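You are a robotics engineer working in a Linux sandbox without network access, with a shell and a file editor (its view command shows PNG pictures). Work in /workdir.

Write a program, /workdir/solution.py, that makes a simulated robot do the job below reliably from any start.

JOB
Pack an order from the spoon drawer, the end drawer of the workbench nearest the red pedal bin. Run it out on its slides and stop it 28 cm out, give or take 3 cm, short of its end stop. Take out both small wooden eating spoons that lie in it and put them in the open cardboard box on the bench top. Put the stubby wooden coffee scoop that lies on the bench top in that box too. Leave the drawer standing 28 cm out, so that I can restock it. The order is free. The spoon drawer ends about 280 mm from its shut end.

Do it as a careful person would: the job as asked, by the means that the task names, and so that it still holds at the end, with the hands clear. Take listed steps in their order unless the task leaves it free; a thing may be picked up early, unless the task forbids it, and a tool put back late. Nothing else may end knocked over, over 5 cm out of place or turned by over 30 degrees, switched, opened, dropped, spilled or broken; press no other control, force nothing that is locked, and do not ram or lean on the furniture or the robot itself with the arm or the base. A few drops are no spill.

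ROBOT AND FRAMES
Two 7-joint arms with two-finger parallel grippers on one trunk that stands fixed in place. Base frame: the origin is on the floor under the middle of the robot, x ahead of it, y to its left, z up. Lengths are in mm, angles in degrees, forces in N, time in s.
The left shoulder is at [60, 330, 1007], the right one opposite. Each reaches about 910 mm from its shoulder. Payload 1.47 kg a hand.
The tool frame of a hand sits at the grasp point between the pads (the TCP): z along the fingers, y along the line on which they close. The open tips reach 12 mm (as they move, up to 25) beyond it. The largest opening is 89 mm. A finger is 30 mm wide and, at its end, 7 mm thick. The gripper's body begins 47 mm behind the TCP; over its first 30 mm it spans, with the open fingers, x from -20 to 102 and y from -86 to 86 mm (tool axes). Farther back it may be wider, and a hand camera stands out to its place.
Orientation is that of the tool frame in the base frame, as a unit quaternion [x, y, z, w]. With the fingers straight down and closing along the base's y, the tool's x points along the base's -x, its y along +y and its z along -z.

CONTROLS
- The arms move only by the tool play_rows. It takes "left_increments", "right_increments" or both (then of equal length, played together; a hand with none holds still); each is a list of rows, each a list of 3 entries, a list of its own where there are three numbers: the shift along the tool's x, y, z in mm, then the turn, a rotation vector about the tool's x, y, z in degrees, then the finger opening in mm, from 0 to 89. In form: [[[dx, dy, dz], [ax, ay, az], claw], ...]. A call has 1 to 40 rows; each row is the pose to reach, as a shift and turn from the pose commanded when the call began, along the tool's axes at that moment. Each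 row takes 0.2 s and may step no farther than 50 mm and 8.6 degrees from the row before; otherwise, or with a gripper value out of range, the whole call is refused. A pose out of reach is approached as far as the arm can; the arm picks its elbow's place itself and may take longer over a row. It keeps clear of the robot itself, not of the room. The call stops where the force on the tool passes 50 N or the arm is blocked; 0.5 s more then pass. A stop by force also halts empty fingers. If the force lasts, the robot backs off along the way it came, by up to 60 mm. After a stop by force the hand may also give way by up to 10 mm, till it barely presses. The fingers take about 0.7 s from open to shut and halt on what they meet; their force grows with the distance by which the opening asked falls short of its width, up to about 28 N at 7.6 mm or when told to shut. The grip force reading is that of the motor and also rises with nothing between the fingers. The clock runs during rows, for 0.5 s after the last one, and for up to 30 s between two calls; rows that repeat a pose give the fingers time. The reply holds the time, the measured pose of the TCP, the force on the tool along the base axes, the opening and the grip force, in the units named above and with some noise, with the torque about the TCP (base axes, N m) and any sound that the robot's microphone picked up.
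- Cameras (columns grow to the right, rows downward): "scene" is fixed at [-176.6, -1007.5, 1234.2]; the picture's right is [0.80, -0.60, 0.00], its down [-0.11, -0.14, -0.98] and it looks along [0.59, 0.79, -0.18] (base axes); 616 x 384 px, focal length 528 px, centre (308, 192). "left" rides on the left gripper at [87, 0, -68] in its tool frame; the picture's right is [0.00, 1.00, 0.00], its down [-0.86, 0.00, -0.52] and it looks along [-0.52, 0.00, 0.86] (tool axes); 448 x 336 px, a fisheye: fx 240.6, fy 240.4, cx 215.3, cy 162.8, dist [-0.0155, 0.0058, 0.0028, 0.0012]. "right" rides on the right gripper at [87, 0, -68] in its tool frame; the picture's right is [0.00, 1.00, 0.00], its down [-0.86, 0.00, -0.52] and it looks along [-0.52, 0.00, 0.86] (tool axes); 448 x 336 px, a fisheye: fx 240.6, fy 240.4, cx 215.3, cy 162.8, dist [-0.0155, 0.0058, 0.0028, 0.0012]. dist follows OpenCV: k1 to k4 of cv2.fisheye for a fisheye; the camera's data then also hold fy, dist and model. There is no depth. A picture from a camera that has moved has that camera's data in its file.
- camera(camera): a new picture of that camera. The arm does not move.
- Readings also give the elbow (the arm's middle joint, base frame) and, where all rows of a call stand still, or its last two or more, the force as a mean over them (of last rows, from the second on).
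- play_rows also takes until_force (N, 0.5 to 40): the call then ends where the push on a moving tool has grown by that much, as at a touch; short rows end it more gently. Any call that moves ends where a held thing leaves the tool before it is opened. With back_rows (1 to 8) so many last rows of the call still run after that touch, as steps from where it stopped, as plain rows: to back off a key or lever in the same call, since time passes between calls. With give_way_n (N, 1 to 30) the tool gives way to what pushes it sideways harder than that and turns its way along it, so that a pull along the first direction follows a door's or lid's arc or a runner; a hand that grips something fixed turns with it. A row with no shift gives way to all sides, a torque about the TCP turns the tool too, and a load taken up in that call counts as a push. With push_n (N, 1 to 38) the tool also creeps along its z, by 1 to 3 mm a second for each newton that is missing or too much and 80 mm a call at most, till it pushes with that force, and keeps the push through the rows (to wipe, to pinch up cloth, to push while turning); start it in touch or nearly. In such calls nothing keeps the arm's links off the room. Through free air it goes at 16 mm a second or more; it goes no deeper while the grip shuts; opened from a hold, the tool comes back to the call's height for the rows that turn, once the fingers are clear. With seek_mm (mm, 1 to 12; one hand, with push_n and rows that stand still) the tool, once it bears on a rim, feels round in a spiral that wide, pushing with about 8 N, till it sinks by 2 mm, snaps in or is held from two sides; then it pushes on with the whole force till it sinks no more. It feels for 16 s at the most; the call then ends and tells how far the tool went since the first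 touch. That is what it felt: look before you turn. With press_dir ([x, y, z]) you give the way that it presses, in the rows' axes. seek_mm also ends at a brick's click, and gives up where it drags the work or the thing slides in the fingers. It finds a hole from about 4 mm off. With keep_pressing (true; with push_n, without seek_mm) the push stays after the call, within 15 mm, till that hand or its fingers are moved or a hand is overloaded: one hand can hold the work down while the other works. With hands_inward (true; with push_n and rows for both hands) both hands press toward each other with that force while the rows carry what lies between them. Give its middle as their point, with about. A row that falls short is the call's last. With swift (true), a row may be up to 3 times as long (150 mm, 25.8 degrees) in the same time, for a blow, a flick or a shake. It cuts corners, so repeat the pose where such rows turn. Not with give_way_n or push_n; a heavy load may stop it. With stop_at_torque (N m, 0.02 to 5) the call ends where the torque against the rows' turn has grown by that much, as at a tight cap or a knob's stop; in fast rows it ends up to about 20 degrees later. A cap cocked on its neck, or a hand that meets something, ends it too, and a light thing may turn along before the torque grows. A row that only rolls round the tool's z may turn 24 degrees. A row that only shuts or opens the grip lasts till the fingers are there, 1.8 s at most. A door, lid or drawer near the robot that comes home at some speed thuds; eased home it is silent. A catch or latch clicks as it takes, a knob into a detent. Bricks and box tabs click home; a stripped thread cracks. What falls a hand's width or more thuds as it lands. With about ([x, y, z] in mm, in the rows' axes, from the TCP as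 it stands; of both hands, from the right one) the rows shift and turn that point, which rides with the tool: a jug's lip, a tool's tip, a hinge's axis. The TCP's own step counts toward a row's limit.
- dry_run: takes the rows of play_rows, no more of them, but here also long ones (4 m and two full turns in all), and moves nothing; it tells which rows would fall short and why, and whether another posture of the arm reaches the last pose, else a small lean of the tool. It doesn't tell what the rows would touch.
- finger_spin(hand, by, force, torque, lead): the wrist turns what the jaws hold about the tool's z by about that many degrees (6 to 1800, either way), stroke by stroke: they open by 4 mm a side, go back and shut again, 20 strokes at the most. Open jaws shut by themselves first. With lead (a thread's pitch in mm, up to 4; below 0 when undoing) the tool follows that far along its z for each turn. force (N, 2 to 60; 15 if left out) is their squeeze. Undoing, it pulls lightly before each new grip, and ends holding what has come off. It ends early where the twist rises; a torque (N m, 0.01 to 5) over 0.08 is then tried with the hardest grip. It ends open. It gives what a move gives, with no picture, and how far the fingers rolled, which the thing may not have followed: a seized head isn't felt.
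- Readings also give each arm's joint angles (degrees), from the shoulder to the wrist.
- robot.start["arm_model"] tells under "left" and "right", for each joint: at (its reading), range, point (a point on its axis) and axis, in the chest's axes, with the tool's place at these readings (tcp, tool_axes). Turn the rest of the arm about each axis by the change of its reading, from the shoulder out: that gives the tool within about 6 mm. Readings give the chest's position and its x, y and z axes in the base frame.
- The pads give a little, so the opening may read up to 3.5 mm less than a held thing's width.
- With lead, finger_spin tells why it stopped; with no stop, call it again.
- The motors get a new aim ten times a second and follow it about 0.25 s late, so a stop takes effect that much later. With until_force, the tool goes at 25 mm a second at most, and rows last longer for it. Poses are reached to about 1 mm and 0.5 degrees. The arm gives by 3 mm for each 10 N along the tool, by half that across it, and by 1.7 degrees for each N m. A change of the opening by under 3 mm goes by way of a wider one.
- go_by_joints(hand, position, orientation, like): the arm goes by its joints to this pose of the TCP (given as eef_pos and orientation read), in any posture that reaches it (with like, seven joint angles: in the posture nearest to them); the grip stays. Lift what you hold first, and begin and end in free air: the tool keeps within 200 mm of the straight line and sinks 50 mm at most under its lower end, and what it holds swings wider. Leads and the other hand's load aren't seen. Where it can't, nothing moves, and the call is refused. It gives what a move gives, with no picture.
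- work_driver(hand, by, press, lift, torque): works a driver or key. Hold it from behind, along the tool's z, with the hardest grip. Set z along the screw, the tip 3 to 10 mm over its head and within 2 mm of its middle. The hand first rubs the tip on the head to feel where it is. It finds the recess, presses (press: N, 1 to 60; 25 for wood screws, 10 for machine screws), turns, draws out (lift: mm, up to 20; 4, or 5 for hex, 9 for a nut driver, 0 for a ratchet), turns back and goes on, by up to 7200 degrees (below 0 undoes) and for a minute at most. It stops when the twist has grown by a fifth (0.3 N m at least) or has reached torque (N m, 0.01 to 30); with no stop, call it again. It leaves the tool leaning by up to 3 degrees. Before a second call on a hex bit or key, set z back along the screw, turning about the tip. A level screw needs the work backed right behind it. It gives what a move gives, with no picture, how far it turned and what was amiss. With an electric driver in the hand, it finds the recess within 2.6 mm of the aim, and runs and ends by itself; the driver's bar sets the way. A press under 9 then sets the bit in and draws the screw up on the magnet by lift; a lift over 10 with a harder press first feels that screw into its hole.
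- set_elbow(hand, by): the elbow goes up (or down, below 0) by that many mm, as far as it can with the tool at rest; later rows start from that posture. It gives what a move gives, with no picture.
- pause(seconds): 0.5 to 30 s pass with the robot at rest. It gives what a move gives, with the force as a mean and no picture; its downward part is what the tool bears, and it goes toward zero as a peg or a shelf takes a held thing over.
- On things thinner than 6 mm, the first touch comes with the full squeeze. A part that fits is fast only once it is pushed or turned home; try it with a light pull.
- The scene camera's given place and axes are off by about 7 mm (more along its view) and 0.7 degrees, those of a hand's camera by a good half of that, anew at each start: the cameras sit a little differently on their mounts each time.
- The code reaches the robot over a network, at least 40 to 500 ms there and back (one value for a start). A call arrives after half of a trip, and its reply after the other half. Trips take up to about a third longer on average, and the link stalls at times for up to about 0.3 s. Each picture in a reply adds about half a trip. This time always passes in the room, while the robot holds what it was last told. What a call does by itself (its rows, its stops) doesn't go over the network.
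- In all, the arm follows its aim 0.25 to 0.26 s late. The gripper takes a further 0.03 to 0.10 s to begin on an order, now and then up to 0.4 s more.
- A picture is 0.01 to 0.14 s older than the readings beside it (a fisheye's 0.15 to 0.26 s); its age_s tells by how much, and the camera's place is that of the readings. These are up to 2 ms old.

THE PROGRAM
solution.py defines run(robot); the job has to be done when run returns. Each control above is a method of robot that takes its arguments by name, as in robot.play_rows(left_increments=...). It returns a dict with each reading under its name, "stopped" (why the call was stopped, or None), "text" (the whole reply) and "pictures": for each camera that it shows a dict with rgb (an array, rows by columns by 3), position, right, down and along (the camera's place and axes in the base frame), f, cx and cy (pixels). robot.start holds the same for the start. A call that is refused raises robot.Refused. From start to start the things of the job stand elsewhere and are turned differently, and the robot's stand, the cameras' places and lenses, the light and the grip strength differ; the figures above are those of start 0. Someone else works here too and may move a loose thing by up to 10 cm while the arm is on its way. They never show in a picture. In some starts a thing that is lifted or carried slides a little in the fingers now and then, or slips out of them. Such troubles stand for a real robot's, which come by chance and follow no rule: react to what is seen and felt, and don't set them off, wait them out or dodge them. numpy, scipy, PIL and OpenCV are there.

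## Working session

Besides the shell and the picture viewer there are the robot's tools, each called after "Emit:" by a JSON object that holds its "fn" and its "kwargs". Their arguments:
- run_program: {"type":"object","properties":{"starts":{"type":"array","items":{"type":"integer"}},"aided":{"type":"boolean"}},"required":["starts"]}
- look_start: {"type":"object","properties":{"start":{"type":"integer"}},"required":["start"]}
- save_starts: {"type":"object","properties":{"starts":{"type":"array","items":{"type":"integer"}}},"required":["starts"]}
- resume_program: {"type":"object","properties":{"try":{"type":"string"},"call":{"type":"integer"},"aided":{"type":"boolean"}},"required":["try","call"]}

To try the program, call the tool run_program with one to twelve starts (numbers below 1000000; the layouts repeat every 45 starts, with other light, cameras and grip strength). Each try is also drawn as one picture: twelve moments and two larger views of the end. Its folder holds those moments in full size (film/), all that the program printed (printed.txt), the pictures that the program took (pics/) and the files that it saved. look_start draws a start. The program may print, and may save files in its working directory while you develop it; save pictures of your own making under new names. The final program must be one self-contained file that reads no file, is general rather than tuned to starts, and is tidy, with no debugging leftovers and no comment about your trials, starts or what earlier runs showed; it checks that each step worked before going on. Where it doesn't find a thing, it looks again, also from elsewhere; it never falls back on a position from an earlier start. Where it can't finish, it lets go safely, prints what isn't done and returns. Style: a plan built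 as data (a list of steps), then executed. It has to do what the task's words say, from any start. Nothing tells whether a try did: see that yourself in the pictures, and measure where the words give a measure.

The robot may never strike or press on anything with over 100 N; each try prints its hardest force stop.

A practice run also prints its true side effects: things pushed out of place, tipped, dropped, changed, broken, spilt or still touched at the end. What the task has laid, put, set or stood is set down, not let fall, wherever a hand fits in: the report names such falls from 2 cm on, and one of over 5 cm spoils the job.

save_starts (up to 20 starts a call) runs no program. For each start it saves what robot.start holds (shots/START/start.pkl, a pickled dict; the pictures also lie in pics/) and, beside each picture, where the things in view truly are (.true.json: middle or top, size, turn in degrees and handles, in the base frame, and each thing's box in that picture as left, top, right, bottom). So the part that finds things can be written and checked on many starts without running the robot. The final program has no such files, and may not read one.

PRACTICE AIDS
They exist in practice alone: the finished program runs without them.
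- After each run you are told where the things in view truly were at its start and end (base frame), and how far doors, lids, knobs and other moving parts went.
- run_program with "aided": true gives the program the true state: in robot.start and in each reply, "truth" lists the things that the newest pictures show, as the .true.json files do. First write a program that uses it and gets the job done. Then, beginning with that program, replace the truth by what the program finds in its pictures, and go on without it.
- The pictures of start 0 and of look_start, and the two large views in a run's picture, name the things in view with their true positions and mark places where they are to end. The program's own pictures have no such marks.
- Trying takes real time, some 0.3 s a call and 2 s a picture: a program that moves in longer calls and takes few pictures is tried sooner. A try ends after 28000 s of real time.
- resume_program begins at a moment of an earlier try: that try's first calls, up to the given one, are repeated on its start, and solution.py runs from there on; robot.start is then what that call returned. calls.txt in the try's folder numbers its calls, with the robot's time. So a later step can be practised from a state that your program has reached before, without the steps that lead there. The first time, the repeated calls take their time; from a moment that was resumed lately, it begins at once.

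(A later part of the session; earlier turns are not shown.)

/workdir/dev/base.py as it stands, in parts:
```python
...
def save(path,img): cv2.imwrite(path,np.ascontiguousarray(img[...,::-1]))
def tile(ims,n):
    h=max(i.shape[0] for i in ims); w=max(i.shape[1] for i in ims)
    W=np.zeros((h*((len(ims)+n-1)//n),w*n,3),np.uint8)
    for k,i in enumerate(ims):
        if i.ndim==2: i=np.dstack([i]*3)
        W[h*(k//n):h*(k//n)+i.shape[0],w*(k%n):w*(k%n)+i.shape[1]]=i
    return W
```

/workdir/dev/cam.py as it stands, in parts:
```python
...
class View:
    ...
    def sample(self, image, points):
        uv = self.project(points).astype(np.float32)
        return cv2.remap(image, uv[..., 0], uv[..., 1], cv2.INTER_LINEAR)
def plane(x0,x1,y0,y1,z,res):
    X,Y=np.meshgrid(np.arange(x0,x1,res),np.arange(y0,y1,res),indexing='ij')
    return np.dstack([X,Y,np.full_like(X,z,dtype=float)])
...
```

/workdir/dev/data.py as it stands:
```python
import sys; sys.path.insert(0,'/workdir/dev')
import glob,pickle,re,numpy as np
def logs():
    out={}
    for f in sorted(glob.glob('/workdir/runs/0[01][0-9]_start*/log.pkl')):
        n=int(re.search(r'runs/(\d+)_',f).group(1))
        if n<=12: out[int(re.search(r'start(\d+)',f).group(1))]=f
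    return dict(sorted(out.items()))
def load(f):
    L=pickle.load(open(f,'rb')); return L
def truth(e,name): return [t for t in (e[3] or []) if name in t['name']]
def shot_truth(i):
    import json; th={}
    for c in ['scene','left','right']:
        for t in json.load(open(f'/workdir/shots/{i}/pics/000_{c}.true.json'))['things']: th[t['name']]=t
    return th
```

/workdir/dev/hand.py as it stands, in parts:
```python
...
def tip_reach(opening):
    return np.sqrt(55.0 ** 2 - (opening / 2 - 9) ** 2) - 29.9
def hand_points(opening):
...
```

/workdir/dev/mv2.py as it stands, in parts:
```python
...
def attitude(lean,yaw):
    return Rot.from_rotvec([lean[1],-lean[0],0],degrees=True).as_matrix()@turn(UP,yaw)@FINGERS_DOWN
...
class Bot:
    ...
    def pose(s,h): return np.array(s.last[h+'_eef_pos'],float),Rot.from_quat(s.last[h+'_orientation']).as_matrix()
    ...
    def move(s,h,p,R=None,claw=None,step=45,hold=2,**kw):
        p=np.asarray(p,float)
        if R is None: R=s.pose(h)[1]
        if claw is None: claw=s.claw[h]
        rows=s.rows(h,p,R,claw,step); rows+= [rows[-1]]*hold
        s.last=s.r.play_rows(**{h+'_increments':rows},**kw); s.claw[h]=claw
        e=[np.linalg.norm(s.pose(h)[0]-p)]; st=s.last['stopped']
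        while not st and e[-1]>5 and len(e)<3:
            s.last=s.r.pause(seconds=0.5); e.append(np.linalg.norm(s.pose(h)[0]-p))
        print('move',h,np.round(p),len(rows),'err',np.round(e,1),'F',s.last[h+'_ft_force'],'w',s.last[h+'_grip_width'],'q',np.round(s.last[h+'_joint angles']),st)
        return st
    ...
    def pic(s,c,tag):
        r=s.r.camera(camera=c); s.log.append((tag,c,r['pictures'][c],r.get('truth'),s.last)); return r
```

View /workdir/pics/t.png

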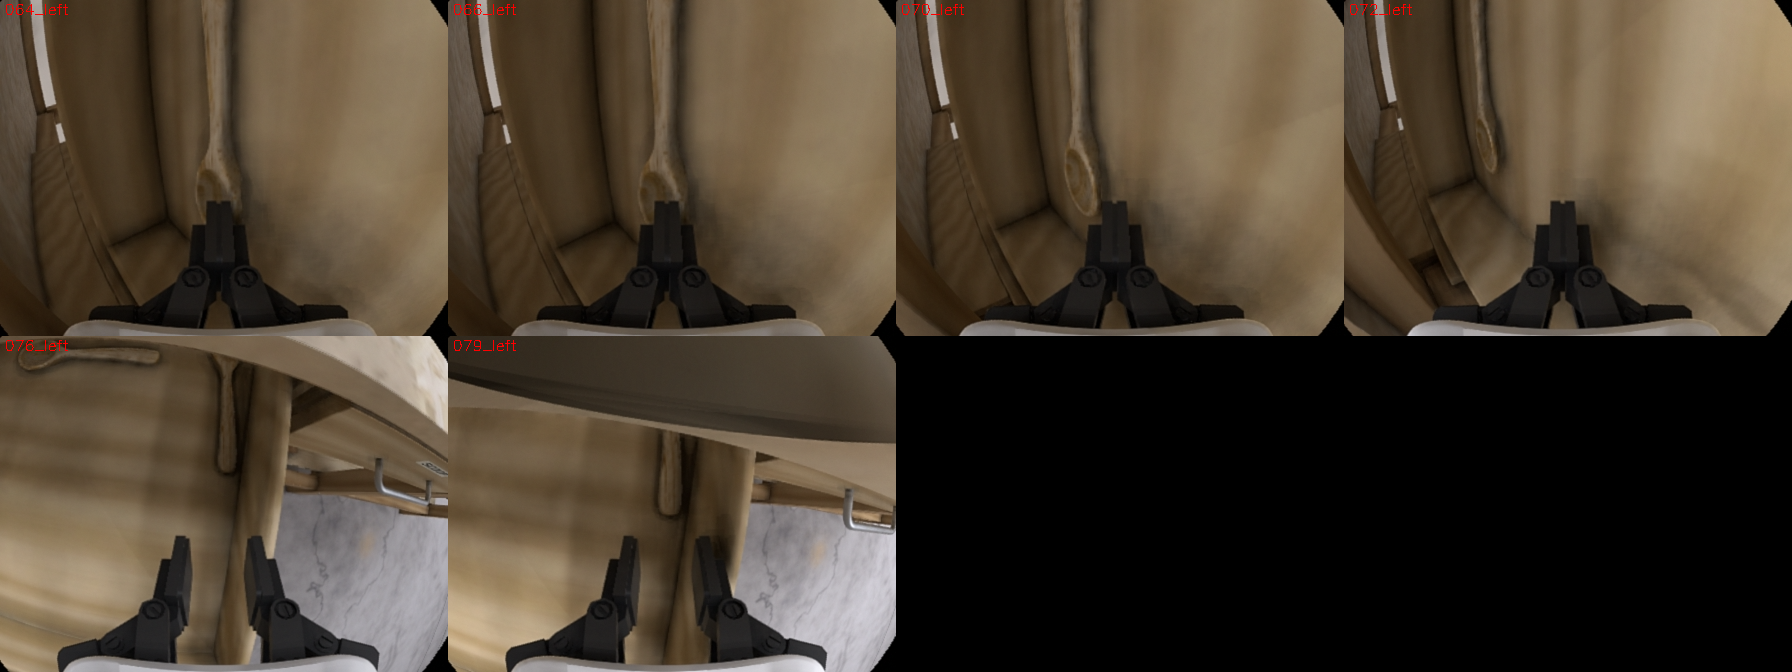

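View /workdir/runs/013_start35/film.png

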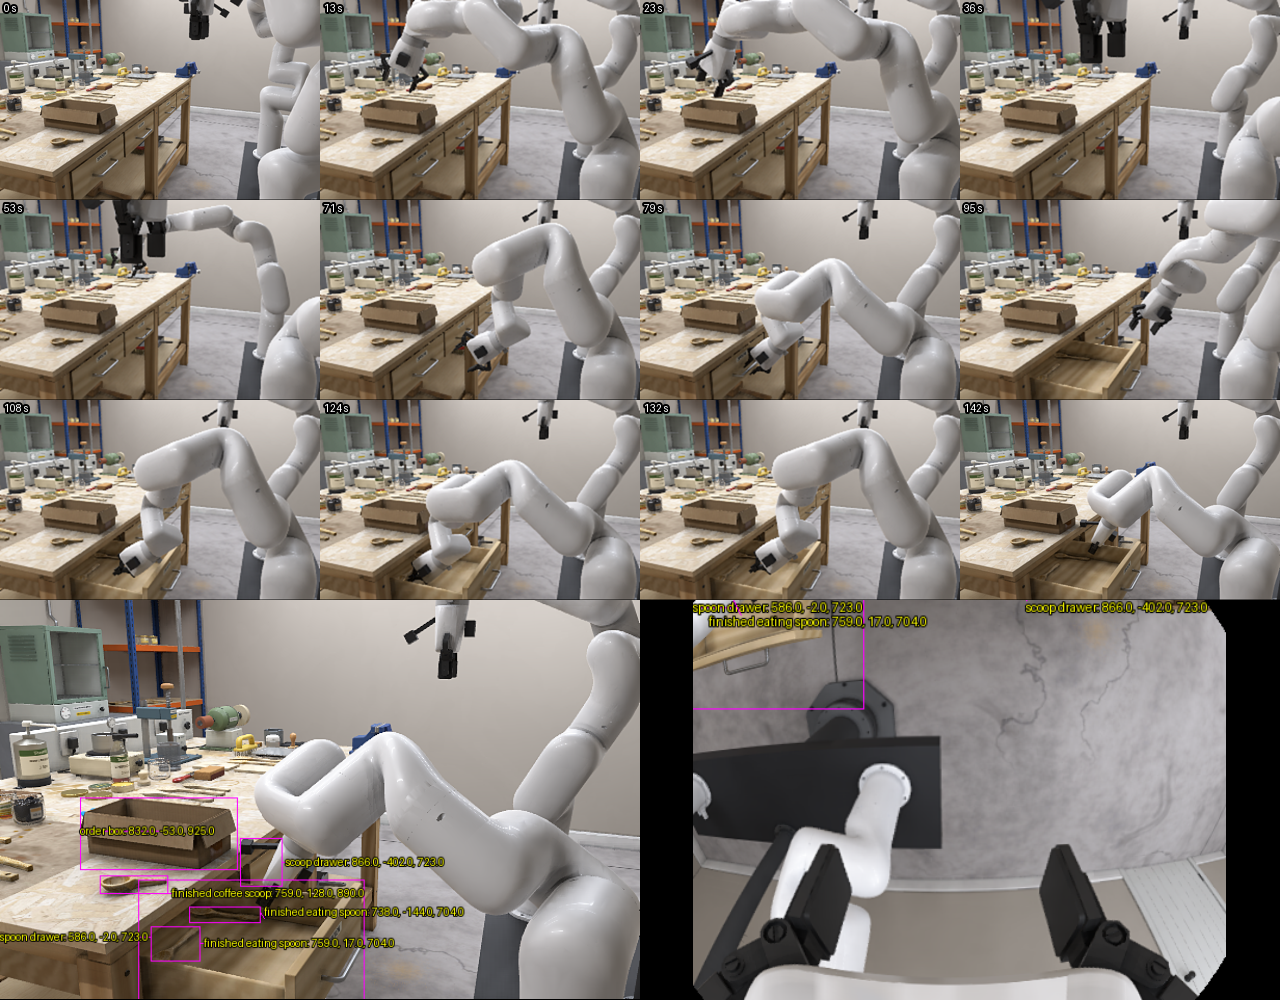

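```bash
cd /workdir && tail -n1 runs/012_start44/calls.txt; cat > dev/e5.py <<'E'
def tipto(R,p,w=0):
    H=hand_points(w); P=H@R.T; k=H[:,2]>15; low=P[k,2].min(); c=P[k&(P[:,2]<low+.5)].mean(0) if w==0 else R@[0,0,tip_reach(w)]
    return np.array(p,float)-[c[0],c[1],low]
def sp(r): print([(t['centre'],t.get('yaw'),t.get('tilt'),t.get('now')) for t in r['truth'] if 'spoon' in t['name']]); return r
def run(robot):
    b=Bot(robot); h='left'
    R=attitude([48,0],-90)
    b.move(h,tipto(R,[560,-50,770]),R,claw=0)
    b.move(h,tipto(R,[630,-50,714]),R,step=15,until_force=5)
    b.move(h,tipto(R,[681,-50,712]),R,step=10,until_force=5); sp(b.pic(h,'a'))
    b.move(h,tipto(R,[681,-50,698]),R,step=1.5,until_force=1.5); print(b.pose(h)[0]-tipto(R,[0,0,0])); sp(b.pic(h,'a'))
    R1=b.pose(h)[1]
    rows=[[(R1.T@[-4.*k,0,0]).tolist(),[0,0,0],0] for k in range(1,11)]
    b.last=robot.play_rows(left_increments=rows,push_n=2,press_dir=(R1.T@[0,0,-1.]).tolist()); print(b.last['left_ft_force'],b.last['stopped'],b.pose(h)[0]-tipto(R,[0,0,0])); r=sp(b.pic(h,'a'))
    b.move(h,b.pose(h)[0]+[-20,0,30])
    b.move(h,b.pose(h)[0]+[-70,0,100]); r=sp(b.pic(h,'a'))
    t=min([t for t in r['truth'] if 'eating' in t['name']],key=lambda t:t['centre'][0])
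    a=t['yaw']; u=np.array([np.cos(np.radians(a)),np.sin(np.radians(a)),0]); g=np.array(t['centre'])-50*u; g[2]=698
    R=attitude([0,0],a-180)
    b.move(h,tipto(R,g+[0,0,90],34),R,claw=34); sp(b.pic(h,'a'))
    b.move(h,tipto(R,g+[0,0,10],34),R,step=10,until_force=5); b.pic(h,'a')
    b.move(h,tipto(R,g+[0,0,-5],34),R,step=2,until_force=3); print(b.pose(h)[0]-tipto(R,[0,0,0],34))
    b.move(h,b.pose(h)[0]+[0,0,1.5]); b.move(h,b.pose(h)[0],claw=0,hold=3); sp(b.pic(h,'a'))
    b.move(h,b.pose(h)[0]+[0,0,200]); sp(b.pic(h,'a'))
    b.move(h,[500,20,1100],attitude([0,0],0)); sp(b.pic(h,'a'))
    b.move('right',[430,-160,1070],attitude([0,88],90))
    sp(b.pic('right','side'))
    pickle.dump(b.log,open('log.pkl','wb'))
E
cat dev/mv2.py dev/hand.py dev/e5.py | sed "s/'q',np.round(s.last\[h+'_joint angles'\]),st)/st and st[:20])/" > solution.py
```

```text
40 104.7 s camera
```

Emit:
{"fn": "resume_program", "kwargs": {"try": "012_start44", "call": 40, "aided": true}}

```text
start 44: the program ran to its end; ended at 164 s after 25 calls; force stops 0; side effects: eating is still touched; picture: runs/014_start44/film.png
truly, at the start (base frame, mm): spoon drawer middle [816.0, -52.0, 723.0], slid to 0.0 (shut 0.0, open 330.0); order box middle [826.0, -207.0, 925.0], turned 102.0 degrees; finished coffee scoop middle [758.0, 123.0, 890.0], turned 46.0 degrees
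truly, at the end (base frame, mm): spoon drawer middle [536.0, -52.0, 723.0], slid to 279.9 (shut 0.0, open 330.0); finished eating spoon middle [678.0, 9.0, 704.0], turned 92.0 degrees; order box middle [826.0, -207.0, 925.0], turned 102.0 degrees; finished eating spoon middle [450.0, 20.0, 1079.0], turned -180.0 degrees; finished coffee scoop middle [758.0, 123.0, 890.0], turned 46.0 degrees
truly, parts that move: spoon drawer slides from 0 (shut) to 330 (open) mm: 0 at the start, 0 to 279.9 on the way, 279.9 at the end; scoop drawer slides from 0 (shut) to 330 (open) mm: 0 at the start, 0 to 0 on the way, 0 at the end
move left [547. -50. 792.] 20 err [0.7] F [0.4, 0.5, -0.6] w 0.2 None
move left [617. -50. 736.] 11 err [1.] F [-0.7, 1.5, 1.3] w 0.2 None
move left [668. -50. 734.] 10 err [1.1] F [0.5, -0.3, 0.1] w 0.2 None
[([536.0, -52.0, 723.0], None, None, 279.9), ([679.0, 9.0, 704.0], 92.0, 0, None), ([528.0, -5.0, 704.0], 72.0, 0, None)]
move left [668. -50. 720.] 17 err [7.4] F [0.0, -0.3, 0.2] w 0.2 stopped in row 9 (le
[681.41808293 -50.3        705.39887476]
[([536.0, -52.0, 723.0], None, None, 279.9), ([679.0, 9.0, 704.0], 92.0, 0, None)]
[0.2, 0.6, 0.3] None [641.31808293 -50.         698.29887476]
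[([536.0, -52.0, 723.0], None, None, 279.9), ([678.0, 9.0, 704.0], 92.0, 0, None), ([528.0, -5.0, 704.0], 72.0, 0, None)]
move left [608. -50. 750.] 4 err [0.4] F [0.0, -0.8, -0.1] w 0.2 None
move left [538. -50. 850.] 7 err [1.] F [-0.3, -1.3, -0.1] w 0.2 None
[([536.0, -52.0, 723.0], None, None, 279.9), ([678.0, 9.0, 704.0], 92.0, 0, None), ([528.0, -5.0, 704.0], 72.0, 0, None)]
move left [513. -53. 813.] 13 err [1.] F [-1.1, -0.7, -0.4] w 34.0 None
[([536.0, -52.0, 723.0], None, None, 279.9), ([678.0, 9.0, 704.0], 92.0, 0, None), ([528.0, -5.0, 704.0], 72.0, 0, None)]
move left [513. -53. 733.] 14 err [1.] F [-0.4, 0.4, 0.4] w 34.0 None
move left [513. -53. 718.] 14 err [5.2] F [0.9, -0.2, 1.1] w 34.0 stopped in row 9 (le
[512.6        -52.7        698.18492856]
move left [513. -53. 724.] 3 err [0.6] F [0.4, -0.3, -0.5] w 34.0 None
move left [512. -53. 724.] 4 err [0.] F [-0.2, -0.9, 0.1] w 17.3 None
[([536.0, -52.0, 723.0], None, None, 279.9), ([678.0, 9.0, 704.0], 92.0, 0, None), ([528.0, -4.0, 704.0], 72.0, 0, None)]
move left [512. -53. 924.] 9 err [2.5] F [-0.4, -0.1, 0.4] w 17.3 None
[([536.0, -52.0, 723.0], None, None, 279.9), ([678.0, 9.0, 704.0], 92.0, 0, None), ([529.0, -5.0, 905.0], 72.0, 0, None)]
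move left [ 500.   20. 1100.] 24 err [1.] F [0.8, 1.0, 0.3] w 17.3 None
[([536.0, -52.0, 723.0], None, None, 279.9), ([449.0, 20.0, 1080.0], 180.0, 1, None)]
move right [ 430. -160. 1070.] 28 err [0.4] F [-0.8, -0.2, -0.4] w 88.9 None
[([536.0, -52.0, 723.0], None, None, 279.9), ([450.0, 20.0, 1079.0], -180.0, 1, None)]
```

```bash
cd /workdir && cat > dev/t.py <<'E'
from data import *; from cam import *; from base import save,tile
C=pickle.load(open('/workdir/dev/cal.pkl','rb'))
L=load('/workdir/runs/014_start44/log.pkl')
v=View(L[-1][2],C[44,'right']); g=plane(-25,35,-110,110,0,.15)
P=np.dstack([450-g[...,1],np.full(g.shape[:2],15.),1079-g[...,0]])
im=v.sample(v.rgb,P)
for x in range(-110,110,10):
    for z in range(-25,35,5): cv2.circle(im,(int((x+110)/.15),int((z+25)/.15)),1,(255,0,0) if x%50==0 or z==0 else (0,0,255),-1)
t=tile([L[k][2]['rgb'] for k in (1,2,5,6,7,9)],3)
save('/workdir/pics/t.png',np.vstack([t,im[:,:t.shape[1]]]))
E
python3 dev/t.py
```

```text
(no output)
```

View /workdir/pics/t.png

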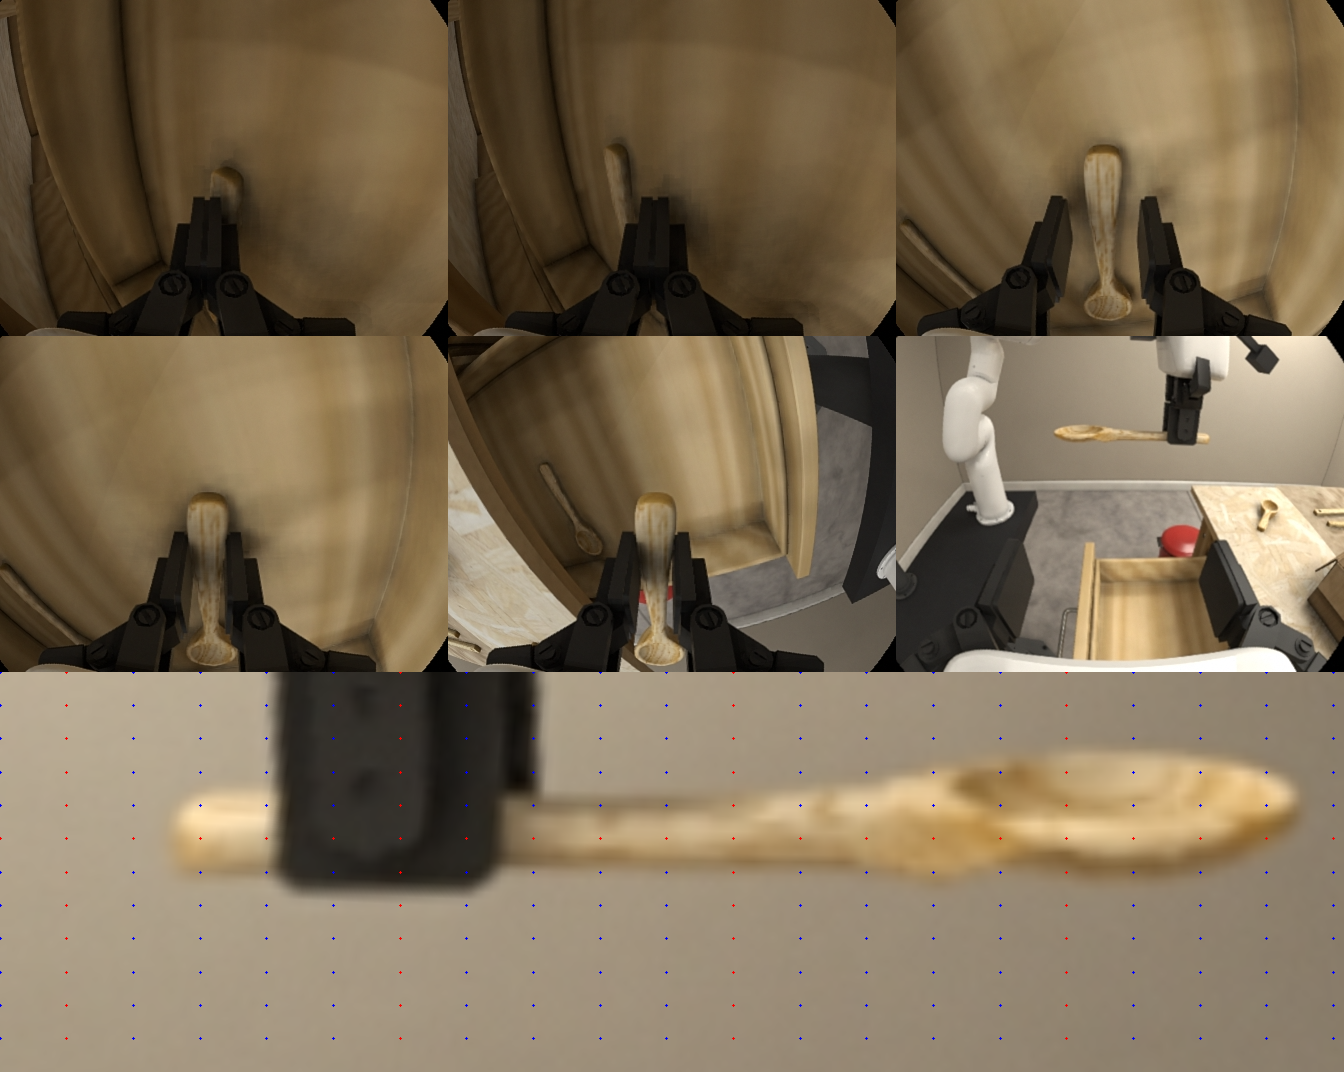

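```bash
cd /workdir; ls; ls dev runs | head -120; cat dev/cam.py dev/mv2.py dev/hand.py
```

```text
dev
pics
runs
shots
solution.py
start0
tab.py
dev:
base.py
cal.pkl
cam.py
data.py
e1.py
e2.py
e3.py
e4.py
e5.py
hand.py
mv.py
mv2.py
show.py
t.py
t_cal.py

runs:
002_start1
005_start0
006_start5
007_start7
008_start15
008_start9
009_start0
009_start1
009_start10
009_start11
009_start12
009_start13
009_start2
009_start3
009_start4
009_start6
009_start7
009_start8
010_start14
010_start16
010_start17
010_start18
010_start19
010_start20
010_start21
010_start22
010_start23
010_start24
010_start25
010_start26
011_start27
011_start28
011_start29
011_start30
011_start31
011_start32
011_start33
011_start34
011_start35
011_start36
011_start37
011_start38
012_start39
012_start40
012_start41
012_start42
012_start43
012_start44
012_start5
013_start35
014_start44
import cv2, numpy as np
from scipy.optimize import least_squares
from scipy.spatial.transform import Rotation as Rot
BENCH_Z=880.
class View:
    def __init__(self, picture, mount_error=np.zeros(6)):
        self.picture = picture
        self.rgb = picture["rgb"]
        axes = np.column_stack([picture[k] for k in ("right", "down", "along")])
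        self.position = np.asarray(picture["position"], float) + axes @ mount_error[:3]
        self.axes = axes @ Rot.from_rotvec(mount_error[3:], degrees=True).as_matrix()
        self.focal = np.array([picture["f"], picture["fy"]])
        self.centre = np.array([picture["cx"], picture["cy"]])
        self.lens = np.r_[np.asarray(picture["dist"])[::-1], 1.0]
    def project(self, points):
        local = (points - self.position) @ self.axes
        radius = np.hypot(local[..., 0], local[..., 1]) + 1e-9
        angle = np.arctan2(radius, local[..., 2])
        scale = angle * np.polyval(self.lens, angle ** 2) / radius
        return self.centre + self.focal * local[..., :2] * scale[..., None]
    def on_plane(self, pixels, z):
        flat = (pixels - self.centre) / self.focal
        bent = np.linalg.norm(flat, axis=-1, keepdims=True) + 1e-9
        angle = bent
        for _ in range(4):
            angle = bent / np.polyval(self.lens, angle ** 2)
        rays = np.concatenate([flat / bent * np.sin(angle), np.cos(angle)], -1) @ self.axes.T
        return self.position + rays * (z - self.position[2]) / rays[..., 2:]
    def sample(self, image, points):
        uv = self.project(points).astype(np.float32)
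        return cv2.remap(image, uv[..., 0], uv[..., 1], cv2.INTER_LINEAR)
def plane(x0,x1,y0,y1,z,res):
    X,Y=np.meshgrid(np.arange(x0,x1,res),np.arange(y0,y1,res),indexing='ij')
    return np.dstack([X,Y,np.full_like(X,z,dtype=float)])
def clear_mask():
    m=np.zeros((336,448),np.uint8)
    cv2.fillPoly(m,[np.array([[40,3],[408,3],[444,60],[444,200],[350,200],[335,180],[100,180],[85,200],[3,200],[3,60]])],1)
    return m

def peak_offset(score, r, c):
    def one(a, b, d): return 0.5 * (a - d) / min(a - 2 * b + d, -1e-6)
    return np.array([r + one(*score[r - 1:r + 2, c]), c + one(*score[r, c - 1:c + 2])])
def calibrate(pictures, area, verbose=False):
    err=np.zeros(6); res=1.5; half=12
    grid=plane(*area,BENCH_Z,res); mask=clear_mask()
    for reach,scale in ((12,2.),(4,.5)):
        views=[View(p,err) for p in pictures]; maps=[]; valid=[]
        for v in views:
            g=np.log(v.sample(v.rgb,grid)[...,2].astype(np.float32)+10)
            g=cv2.GaussianBlur(g,(0,0),1)-cv2.GaussianBlur(g,(0,0),5)
            maps.append(np.tanh(g*12))
            valid.append(cv2.erode(v.sample(mask,grid),np.ones((2*half+1,)*2)))
        pairs=[]; m=half+reach
        for a in range(len(views)):
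            for b in range(a):
                P=[];Q=[]
                for r in range(m,grid.shape[0]-m,12):
                    for c in range(m,grid.shape[1]-m,12):
                        if not(valid[a][r,c] and valid[b][r,c]): continue
                        s=cv2.matchTemplate(maps[b][r-m:r+m+1,c-m:c+m+1],maps[a][r-half:r+half+1,c-half:c+half+1],cv2.TM_CCOEFF_NORMED)
                        i,j=np.unravel_index(s.argmax(),s.shape)
                        if s[i,j]>.7 and 0<min(i,j) and max(i,j)<2*reach:
                            P.append(grid[r,c]); Q.append(grid[r,c]+res*np.r_[peak_offset(s,i,j)-reach,0])
                if P: pairs.append((a,b,views[a].project(np.array(P)),views[b].project(np.array(Q))))
        def raw(e):
            vs=[View(p,e) for p in pictures]
            return np.concatenate([vs[b].project(vs[a].on_plane(p,BENCH_Z))-q for a,b,p,q in pairs])
        def resid(e):
            r=raw(e)/scale
            return np.r_[(r/np.sqrt(1+(r**2).sum(1,keepdims=True))).ravel()*.5,e/[2.5,2.5,2.5,.25,.25,.25]]
        err=least_squares(resid,err).x
    r=np.linalg.norm(raw(err),axis=1)
    if verbose: print(np.round(err,2),[len(p[2]) for p in pairs],'inl',(r<.5).sum(),'med',np.round(np.median(r),2),'before',np.round(np.median(np.linalg.norm(raw(np.zeros(6)),axis=1)),2))
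    return err
import numpy as np, time, pickle
from scipy.spatial.transform import Rotation as Rot
UP=np.array([0,0,1.]); FINGERS_DOWN=np.diag([1.,-1,-1])
SHOULDER={'left':np.array([60,330,1007.]),'right':np.array([60,-330,1007.])}
def turn(axis,deg): return Rot.from_rotvec(np.multiply.outer(np.radians(deg),axis)).as_matrix()
def wrap(a): return (a+180)%360-180
def attitude(lean,yaw):
    return Rot.from_rotvec([lean[1],-lean[0],0],degrees=True).as_matrix()@turn(UP,yaw)@FINGERS_DOWN
def lean_yaw(R):
    z=R[:,2]; n=np.hypot(z[0],z[1]); lean=z[:2]/max(n,1e-9)*np.degrees(np.arctan2(n,-z[2]))
    x=attitude(lean,0)
    return lean,np.degrees(np.arctan2(-R[:,0]@x[:,1],R[:,0]@x[:,0]))
def bearing(h,p): d=p-SHOULDER[h]; return np.degrees(np.arctan2(d[1],d[0]))
def view_pose(target,dist,lean,yaw):
    R=attitude(lean,yaw); a=np.radians(20)
    cam=np.asarray(target,float)-dist*(R@[-np.sin(a),0,np.cos(a)])
    return cam-R@[87,0,-68],R
class Bot:
    def __init__(s,robot):
        s.r=robot; s.last=robot.start; s.claw={'left':89.,'right':89.}; s.log=[]
    def pose(s,h): return np.array(s.last[h+'_eef_pos'],float),Rot.from_quat(s.last[h+'_orientation']).as_matrix()
    def rows(s,h,p,R,claw,step):
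        p0,R0=s.pose(h); l0,y0=lean_yaw(R0); l1,y1=lean_yaw(R)
        y1=y0+wrap(y1-bearing(h,p))-wrap(y0-bearing(h,p0))+bearing(h,p)-bearing(h,p0)
        ang=np.hypot(np.linalg.norm(l1-l0),y1-y0)
        n=int(np.ceil(1.5*max(np.linalg.norm(p-p0)/step,ang/7.5)+.01)); n=min(n,37)
        out=[]
        for t in np.arange(1,n+1)/n:
            t=t*t*(3-2*t)
            Rt=attitude(l0+t*(l1-l0),y0+t*(y1-y0))
            out.append([(R0.T@(p-p0)*t).tolist(),Rot.from_matrix(R0.T@Rt).as_rotvec(degrees=True).tolist(),claw])
        return out
    def move(s,h,p,R=None,claw=None,step=45,hold=2,**kw):
        p=np.asarray(p,float)
        if R is None: R=s.pose(h)[1]
        if claw is None: claw=s.claw[h]
        rows=s.rows(h,p,R,claw,step); rows+= [rows[-1]]*hold
        s.last=s.r.play_rows(**{h+'_increments':rows},**kw); s.claw[h]=claw
        e=[np.linalg.norm(s.pose(h)[0]-p)]; st=s.last['stopped']
        while not st and e[-1]>5 and len(e)<3:
            s.last=s.r.pause(seconds=0.5); e.append(np.linalg.norm(s.pose(h)[0]-p))
        print('move',h,np.round(p),len(rows),'err',np.round(e,1),'F',s.last[h+'_ft_force'],'w',s.last[h+'_grip_width'],'q',np.round(s.last[h+'_joint angles']),st)
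        return st
    def joints(s,h,p,R):
        sg=1 if h=='left' else -1; b=bearing(h,p)
        like=[-sg*b,0,0,90,0,60,sg*wrap(lean_yaw(R)[1]-b)]
        s.last=s.r.go_by_joints(hand=h,position=list(map(float,p)),orientation=Rot.from_matrix(R).as_quat().tolist(),like=list(map(float,like)))
        print('joints',h,np.round(p),'->',s.last[h+'_eef_pos'],'q',s.last[h+'_joint angles'],s.last['stopped'],s.last['t'])
    def pic(s,c,tag):
        r=s.r.camera(camera=c); s.log.append((tag,c,r['pictures'][c],r.get('truth'),s.last)); return r
import numpy as np
def along(corners, spacing=7.0):
    corners = np.asarray(corners, float)
    parts = [np.linspace(a, b, int(np.linalg.norm(b - a) / spacing) + 2)[:-1] for a, b in zip(corners, corners[1:])]
    return np.vstack(parts + [corners[-1:]])
def tip_reach(opening):
    return np.sqrt(55.0 ** 2 - (opening / 2 - 9) ** 2) - 29.9
def hand_points(opening):
    pad, tip = opening / 2, tip_reach(opening)
    swing = np.arcsin((pad - 9) / 55) + np.radians(29)
    ky, kz = 35 + 54 * np.sin(swing), -89 + 54 * np.cos(swing)
    lines = []
    for sy in (1, -1):
        for sx in (1, -1):
            flip = np.array([sx, sy, 1])
            lines += [flip * along([[0, pad + 7, tip], [12, pad + 7, tip], [15, pad + 7, tip - 3], [15, pad + 7, tip - 43]]),
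                      flip * along([[7, pad + 13, tip - 11], [8, pad + 14, tip - 38], [12, pad + 18, tip - 45], [7, ky, kz], [7, 45, -88]])]
        for low, high in (([-22, 30, -47], [-37, 10, -150]), ([-14, 49, -50], [-20, 41, -150]), ([22, 50, -50], [20, 41, -150]), ([31, 36, -47], [37, 10, -150]), ([4, 52, -52], [0, 48, -135])):
            lines.append([1, sy, 1] * along([low, high], 10))
        lines.append([1, sy, 1] * along([[-33, 17, -82], [-58, 17, -82], [-58, 17, -118], [-38, 17, -118]], 10))
        lines.append([1, sy, 1] * along([[38, 8, -122], [72, 15, -76], [92, 15, -63], [106, 15, -85], [86, 15, -99], [38, 8, -130]], 10))
    lines.append(along([[-22, 30, -47], [-22, -30, -47]], 15)); lines.append(along([[31, 36, -47], [31, -36, -47]], 15))
    for a in np.radians(np.arange(0, 360, 30)):
        lines.append(along([[38 * np.cos(a), 38 * np.sin(a), -150], [38 * np.cos(a), 38 * np.sin(a), -250]], 14))
    lines.append(along([[0, 53, -156], [0, 53, -174]]))
    return np.vstack(lines)
```

```bash
cd /workdir; cat dev/base.py dev/data.py dev/show.py dev/e4.py; cat dev/e5.py
```

```text
import numpy as np, cv2, json, pickle, time
from scipy.spatial.transform import Rotation as Rot

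def project(cam, P):
    P=np.asarray(P,float)
    d=P-np.asarray(cam['position'],float)
    x=d@np.asarray(cam['right']); y=d@np.asarray(cam['down']); z=d@np.asarray(cam['along'])
    if cam.get('model')=='fisheye':
        r=np.hypot(x,y)+1e-9; th=np.arctan2(r,z); k=cam['dist']; t2=th*th
        s=th*(1+t2*(k[0]+t2*(k[1]+t2*(k[2]+t2*k[3]))))/r
        return np.stack([cam['cx']+cam['f']*x*s, cam['cy']+cam['fy']*y*s],-1)
    z=np.maximum(z,1e-3)
    return np.stack([cam['cx']+cam['f']*x/z, cam['cy']+cam['f']*y/z],-1)

def ray(cam,u,v):
    x=(u-cam['cx'])/cam['f']; y=(v-cam['cy'])/cam.get('fy',cam['f'])
    if cam.get('model')=='fisheye':
        td=np.hypot(x,y)+1e-12; th=td; k=cam['dist']
        for _ in range(10):
            t2=th*th; th=td/(1+t2*(k[0]+t2*(k[1]+t2*(k[2]+t2*k[3]))))
        d=np.array([x/td*np.sin(th),y/td*np.sin(th),np.cos(th)])
    else: d=np.array([x,y,1.])
    d=d[0]*np.asarray(cam['right'])+d[1]*np.asarray(cam['down'])+d[2]*np.asarray(cam['along'])
    return d/np.linalg.norm(d)

def hit(cam,u,v,axis,val):
    d=ray(cam,u,v); p=np.asarray(cam['position'],float)
    return p+d*(val-p[axis])/d[axis]

def tri(obs):
    A=np.zeros((3,3)); b=np.zeros(3)
    for cam,u,v in obs:
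        d=ray(cam,u,v); M=np.eye(3)-np.outer(d,d); A+=M; b+=M@np.asarray(cam['position'])
    return np.linalg.solve(A,b)

def ortho(cam,z,x0,x1,y0,y1,res=1.0):
    xs=np.arange(x1,x0,-res); ys=np.arange(y1,y0,-res)
    X,Y=np.meshgrid(xs,ys,indexing='ij')
    uv=project(cam,np.stack([X,Y,np.full_like(X,z)],-1)).astype(np.float32)
    return cv2.remap(cam['rgb'],uv[...,0],uv[...,1],cv2.INTER_CUBIC)

def grid(img,x1,y1,res,step=50):
    img=img.copy(); h,w=img.shape[:2]
    for x in range(int(x1//step*step),int(x1-h*res),-step):
        r=int(round((x1-x)/res)); cv2.line(img,(0,r),(12,r),(255,0,0),1); cv2.putText(img,str(x),(14,r+4),0,0.35,(255,0,0),1)
        for y in range(int(y1//step*step),int(y1-w*res),-step):
            c=int(round((y1-y)/res)); cv2.circle(img,(c,r),1,(0,0,255),-1)
    for y in range(int(y1//step*step),int(y1-w*res),-step):
        c=int(round((y1-y)/res)); cv2.line(img,(c,0),(c,12),(255,0,0),1); cv2.putText(img,str(y),(c-10,24),0,0.35,(255,0,0),1)
    return img

def loadpic(path):
    path=path[:-4] if path.endswith('.png') else path
    c=json.load(open(path+'.json')); c['rgb']=cv2.imread(path+'.png')[...,::-1].copy()
    for k in ('position','right','down','along','dist'):
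        if k in c: c[k]=np.array(c[k],float)
    return c
def save(path,img): cv2.imwrite(path,np.ascontiguousarray(img[...,::-1]))
def tile(ims,n):
    h=max(i.shape[0] for i in ims); w=max(i.shape[1] for i in ims)
    W=np.zeros((h*((len(ims)+n-1)//n),w*n,3),np.uint8)
    for k,i in enumerate(ims):
        if i.ndim==2: i=np.dstack([i]*3)
        W[h*(k//n):h*(k//n)+i.shape[0],w*(k%n):w*(k%n)+i.shape[1]]=i
    return W
import sys; sys.path.insert(0,'/workdir/dev')
import glob,pickle,re,numpy as np
def logs():
    out={}
    for f in sorted(glob.glob('/workdir/runs/0[01][0-9]_start*/log.pkl')):
        n=int(re.search(r'runs/(\d+)_',f).group(1))
        if n<=12: out[int(re.search(r'start(\d+)',f).group(1))]=f
    return dict(sorted(out.items()))
def load(f):
    L=pickle.load(open(f,'rb')); return L
def truth(e,name): return [t for t in (e[3] or []) if name in t['name']]
def shot_truth(i):
    import json; th={}
    for c in ['scene','left','right']:
        for t in json.load(open(f'/workdir/shots/{i}/pics/000_{c}.true.json'))['things']: th[t['name']]=t
    return th
import sys; sys.path.insert(0,'/workdir/dev')
from base import *
import glob
fs=[f for f in sorted(glob.glob(sys.argv[1]+'/pics/*.png')) if '/000_' not in f]
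if len(sys.argv)>2: fs=eval('fs['+sys.argv[2]+']')
print([f.split('/')[-1] for f in fs])
ims=[]
for f in fs:
    im=loadpic(f)['rgb']
    if im.shape[1]>448: im=cv2.resize(im,(448,279),interpolation=cv2.INTER_AREA)
    cv2.putText(im,f.split('/')[-1][:-4],(4,14),0,0.5,(255,0,0),1); ims.append(im)
save('/workdir/pics/t.png',tile(ims,4))
def run(robot):
    import sys; sys.stdout=open('out.txt','w')
    b=Bot(robot)
    T={t['name']:t for t in robot.start['truth']}
    hd=np.array(T['spoon drawer']['handles'][0]); box=np.array(T['order box']['centre']); 
    edge=hd[0]+10
    b.joints('right',np.array([300,-480,1250.]),attitude([0,0],0))
    b.joints('left',*view_pose([740,60,880],500,[38,-5],0)); b.last=robot.pause(seconds=.5)
    T.update({t['name']:t for t in b.pic('left','survey')['truth']})
    sc=np.array(T['finished coffee scoop']['centre'])
    for h,y in (('left',hd[1]+130),('right',-200)):
        for lean,yaw in (([25,0],-75),([40,0],0),([25,0],75)) if h=='left' else (([25,0],75),([40,0],0),([25,0],-75)):
            b.move(h,*view_pose([edge+130,y,880],330,lean,yaw)); b.pic(h,'cal')
        if h=='left':
            b.move(h,*view_pose([sc[0],sc[1],880],240,[40,-5],0)); b.pic(h,'scoop')
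        if h=='right' or box[1]>-150: b.move(h,*view_pose([box[0],box[1],930],300,[40,-15 if h=='left' else 10],0)); b.pic(h,'box')
        b.move(h,[300,480 if h=='left' else -480,1250],attitude([0,0],0))
    h='left'
    b.move(h,hd+[-200,60,300],attitude([40,0],-45))
    b.move(h,hd+[-150,0,70],attitude([55,0],-90)); b.pic(h,'handle')
    b.move(h,hd+[-70,0,110],attitude([40,0],-90),claw=50); b.pic(h,'handle')
    b.move(h,hd+[-50,0,50],attitude([45,0],-90),claw=30)
    b.move(h,hd+[-7,0,7],step=10,until_force=6)
    b.move(h,b.pose(h)[0],claw=0,hold=3)
    b.move(h,b.pose(h)[0]+[-280,0,0],step=15)
    b.move(h,b.pose(h)[0],claw=30,hold=3)
    b.move(h,b.pose(h)[0]+[-35,0,35],step=15)
    b.move(h,b.pose(h)[0]+[20,0,170],attitude([30,0],-45),claw=89)
    b.move(h,*view_pose([edge-120,hd[1],700],340,[32,0],0)); b.pic(h,'drawer')
    b.move(h,*view_pose([edge-10,hd[1]+60,700],300,[46,0],0)); b.pic(h,'drawer')
    b.move(h,*view_pose([edge-10,hd[1]-60,700],300,[46,0],0)); b.pic(h,'drawer')
    pickle.dump(b.log,open('log.pkl','wb'))
    sys.stdout.flush()
def tipto(R,p,w=0):
    H=hand_points(w); P=H@R.T; k=H[:,2]>15; low=P[k,2].min(); c=P[k&(P[:,2]<low+.5)].mean(0) if w==0 else R@[0,0,tip_reach(w)]
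    return np.array(p,float)-[c[0],c[1],low]
def sp(r): print([(t['centre'],t.get('yaw'),t.get('tilt'),t.get('now')) for t in r['truth'] if 'spoon' in t['name']]); return r
def run(robot):
    b=Bot(robot); h='left'
    R=attitude([48,0],-90)
    b.move(h,tipto(R,[560,-50,770]),R,claw=0)
    b.move(h,tipto(R,[630,-50,714]),R,step=15,until_force=5)
    b.move(h,tipto(R,[681,-50,712]),R,step=10,until_force=5); sp(b.pic(h,'a'))
    b.move(h,tipto(R,[681,-50,698]),R,step=1.5,until_force=1.5); print(b.pose(h)[0]-tipto(R,[0,0,0])); sp(b.pic(h,'a'))
    R1=b.pose(h)[1]
    rows=[[(R1.T@[-4.*k,0,0]).tolist(),[0,0,0],0] for k in range(1,11)]
    b.last=robot.play_rows(left_increments=rows,push_n=2,press_dir=(R1.T@[0,0,-1.]).tolist()); print(b.last['left_ft_force'],b.last['stopped'],b.pose(h)[0]-tipto(R,[0,0,0])); r=sp(b.pic(h,'a'))
    b.move(h,b.pose(h)[0]+[-20,0,30])
    b.move(h,b.pose(h)[0]+[-70,0,100]); r=sp(b.pic(h,'a'))
    t=min([t for t in r['truth'] if 'eating' in t['name']],key=lambda t:t['centre'][0])
    a=t['yaw']; u=np.array([np.cos(np.radians(a)),np.sin(np.radians(a)),0]); g=np.array(t['centre'])-50*u; g[2]=698
    R=attitude([0,0],a-180)
    b.move(h,tipto(R,g+[0,0,90],34),R,claw=34); sp(b.pic(h,'a'))
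    b.move(h,tipto(R,g+[0,0,10],34),R,step=10,until_force=5); b.pic(h,'a')
    b.move(h,tipto(R,g+[0,0,-5],34),R,step=2,until_force=3); print(b.pose(h)[0]-tipto(R,[0,0,0],34))
    b.move(h,b.pose(h)[0]+[0,0,1.5]); b.move(h,b.pose(h)[0],claw=0,hold=3); sp(b.pic(h,'a'))
    b.move(h,b.pose(h)[0]+[0,0,200]); sp(b.pic(h,'a'))
    b.move(h,[500,20,1100],attitude([0,0],0)); sp(b.pic(h,'a'))
    b.move('right',[430,-160,1070],attitude([0,88],90))
    sp(b.pic('right','side'))
    pickle.dump(b.log,open('log.pkl','wb'))
```

```bash
cd /workdir; cat > dev/t.py <<'E'
import sys; sys.path.insert(0,'/workdir/dev')
from base import *; from data import *
L=load(logs()[35])
print([ (e[0],e[1]) for e in L])
save('pics/t.png',tile([e[2]['rgb'] for e in L],4))
print(L[0][3])
print(L[-1][3])
print(L[0][2].keys())
E
python3 dev/t.py
```

```text
[('survey', 'left'), ('cal', 'left'), ('cal', 'left'), ('cal', 'left'), ('scoop', 'left'), ('box', 'left'), ('cal', 'right'), ('cal', 'right'), ('cal', 'right'), ('box', 'right'), ('handle', 'left'), ('handle', 'left'), ('drawer', 'left'), ('drawer', 'left'), ('drawer', 'left')]
[{'name': 'spoon drawer', 'centre': [866.0, -2.0, 723.0], 'handles': [[665.0, -2.0, 735.0]], 'moves': 'slides', 'axis': [-1.0, 0.0, 0.0], 'now': 0.0, 'shut_open': [0.0, 330.0]}, {'name': 'order box', 'centre': [832.0, -53.0, 925.0], 'size': [308.0, 167.0, 90.0], 'yaw': 0.0, 'tilt': 0, 'foot_top_z': [880.0, 970.0]}, {'name': 'finished coffee scoop', 'centre': [759.0, 128.0, 890.0], 'size': [114.0, 49.0, 20.0], 'yaw': 44.0, 'tilt': 0, 'foot_top_z': [880.0, 900.0]}]
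[{'name': 'spoon drawer', 'centre': [586.0, -2.0, 723.0], 'handles': [[386.0, -2.0, 735.0]], 'moves': 'slides', 'axis': [-1.0, 0.0, 0.0], 'now': 279.5, 'shut_open': [0.0, 330.0]}, {'name': 'finished eating spoon', 'centre': [758.0, 18.0, 704.0], 'size': [172.0, 40.0, 12.0], 'yaw': 93.0, 'tilt': 0, 'foot_top_z': [698.0, 710.0]}, {'name': 'order box', 'centre': [832.0, -53.0, 925.0], 'size': [308.0, 167.0, 90.0], 'yaw': 0.0, 'tilt': 0, 'foot_top_z': [880.0, 970.0]}, {'name': 'finished eating spoon', 'centre': [738.0, -144.0, 704.0], 'size': [172.0, 40.0, 12.0], 'yaw': 8.0, 'tilt': 0, 'foot_top_z': [698.0, 710.0]}, {'name': 'finished coffee scoop', 'centre': [759.0, 128.0, 890.0], 'size': [114.0, 49.0, 20.0], 'yaw': 44.0, 'tilt': 0, 'foot_top_z': [880.0, 900.0]}]
dict_keys(['position', 'right', 'down', 'along', 'f', 'cx', 'cy', 'fy', 'dist', 'model', 'age_s', 'rgb'])
```

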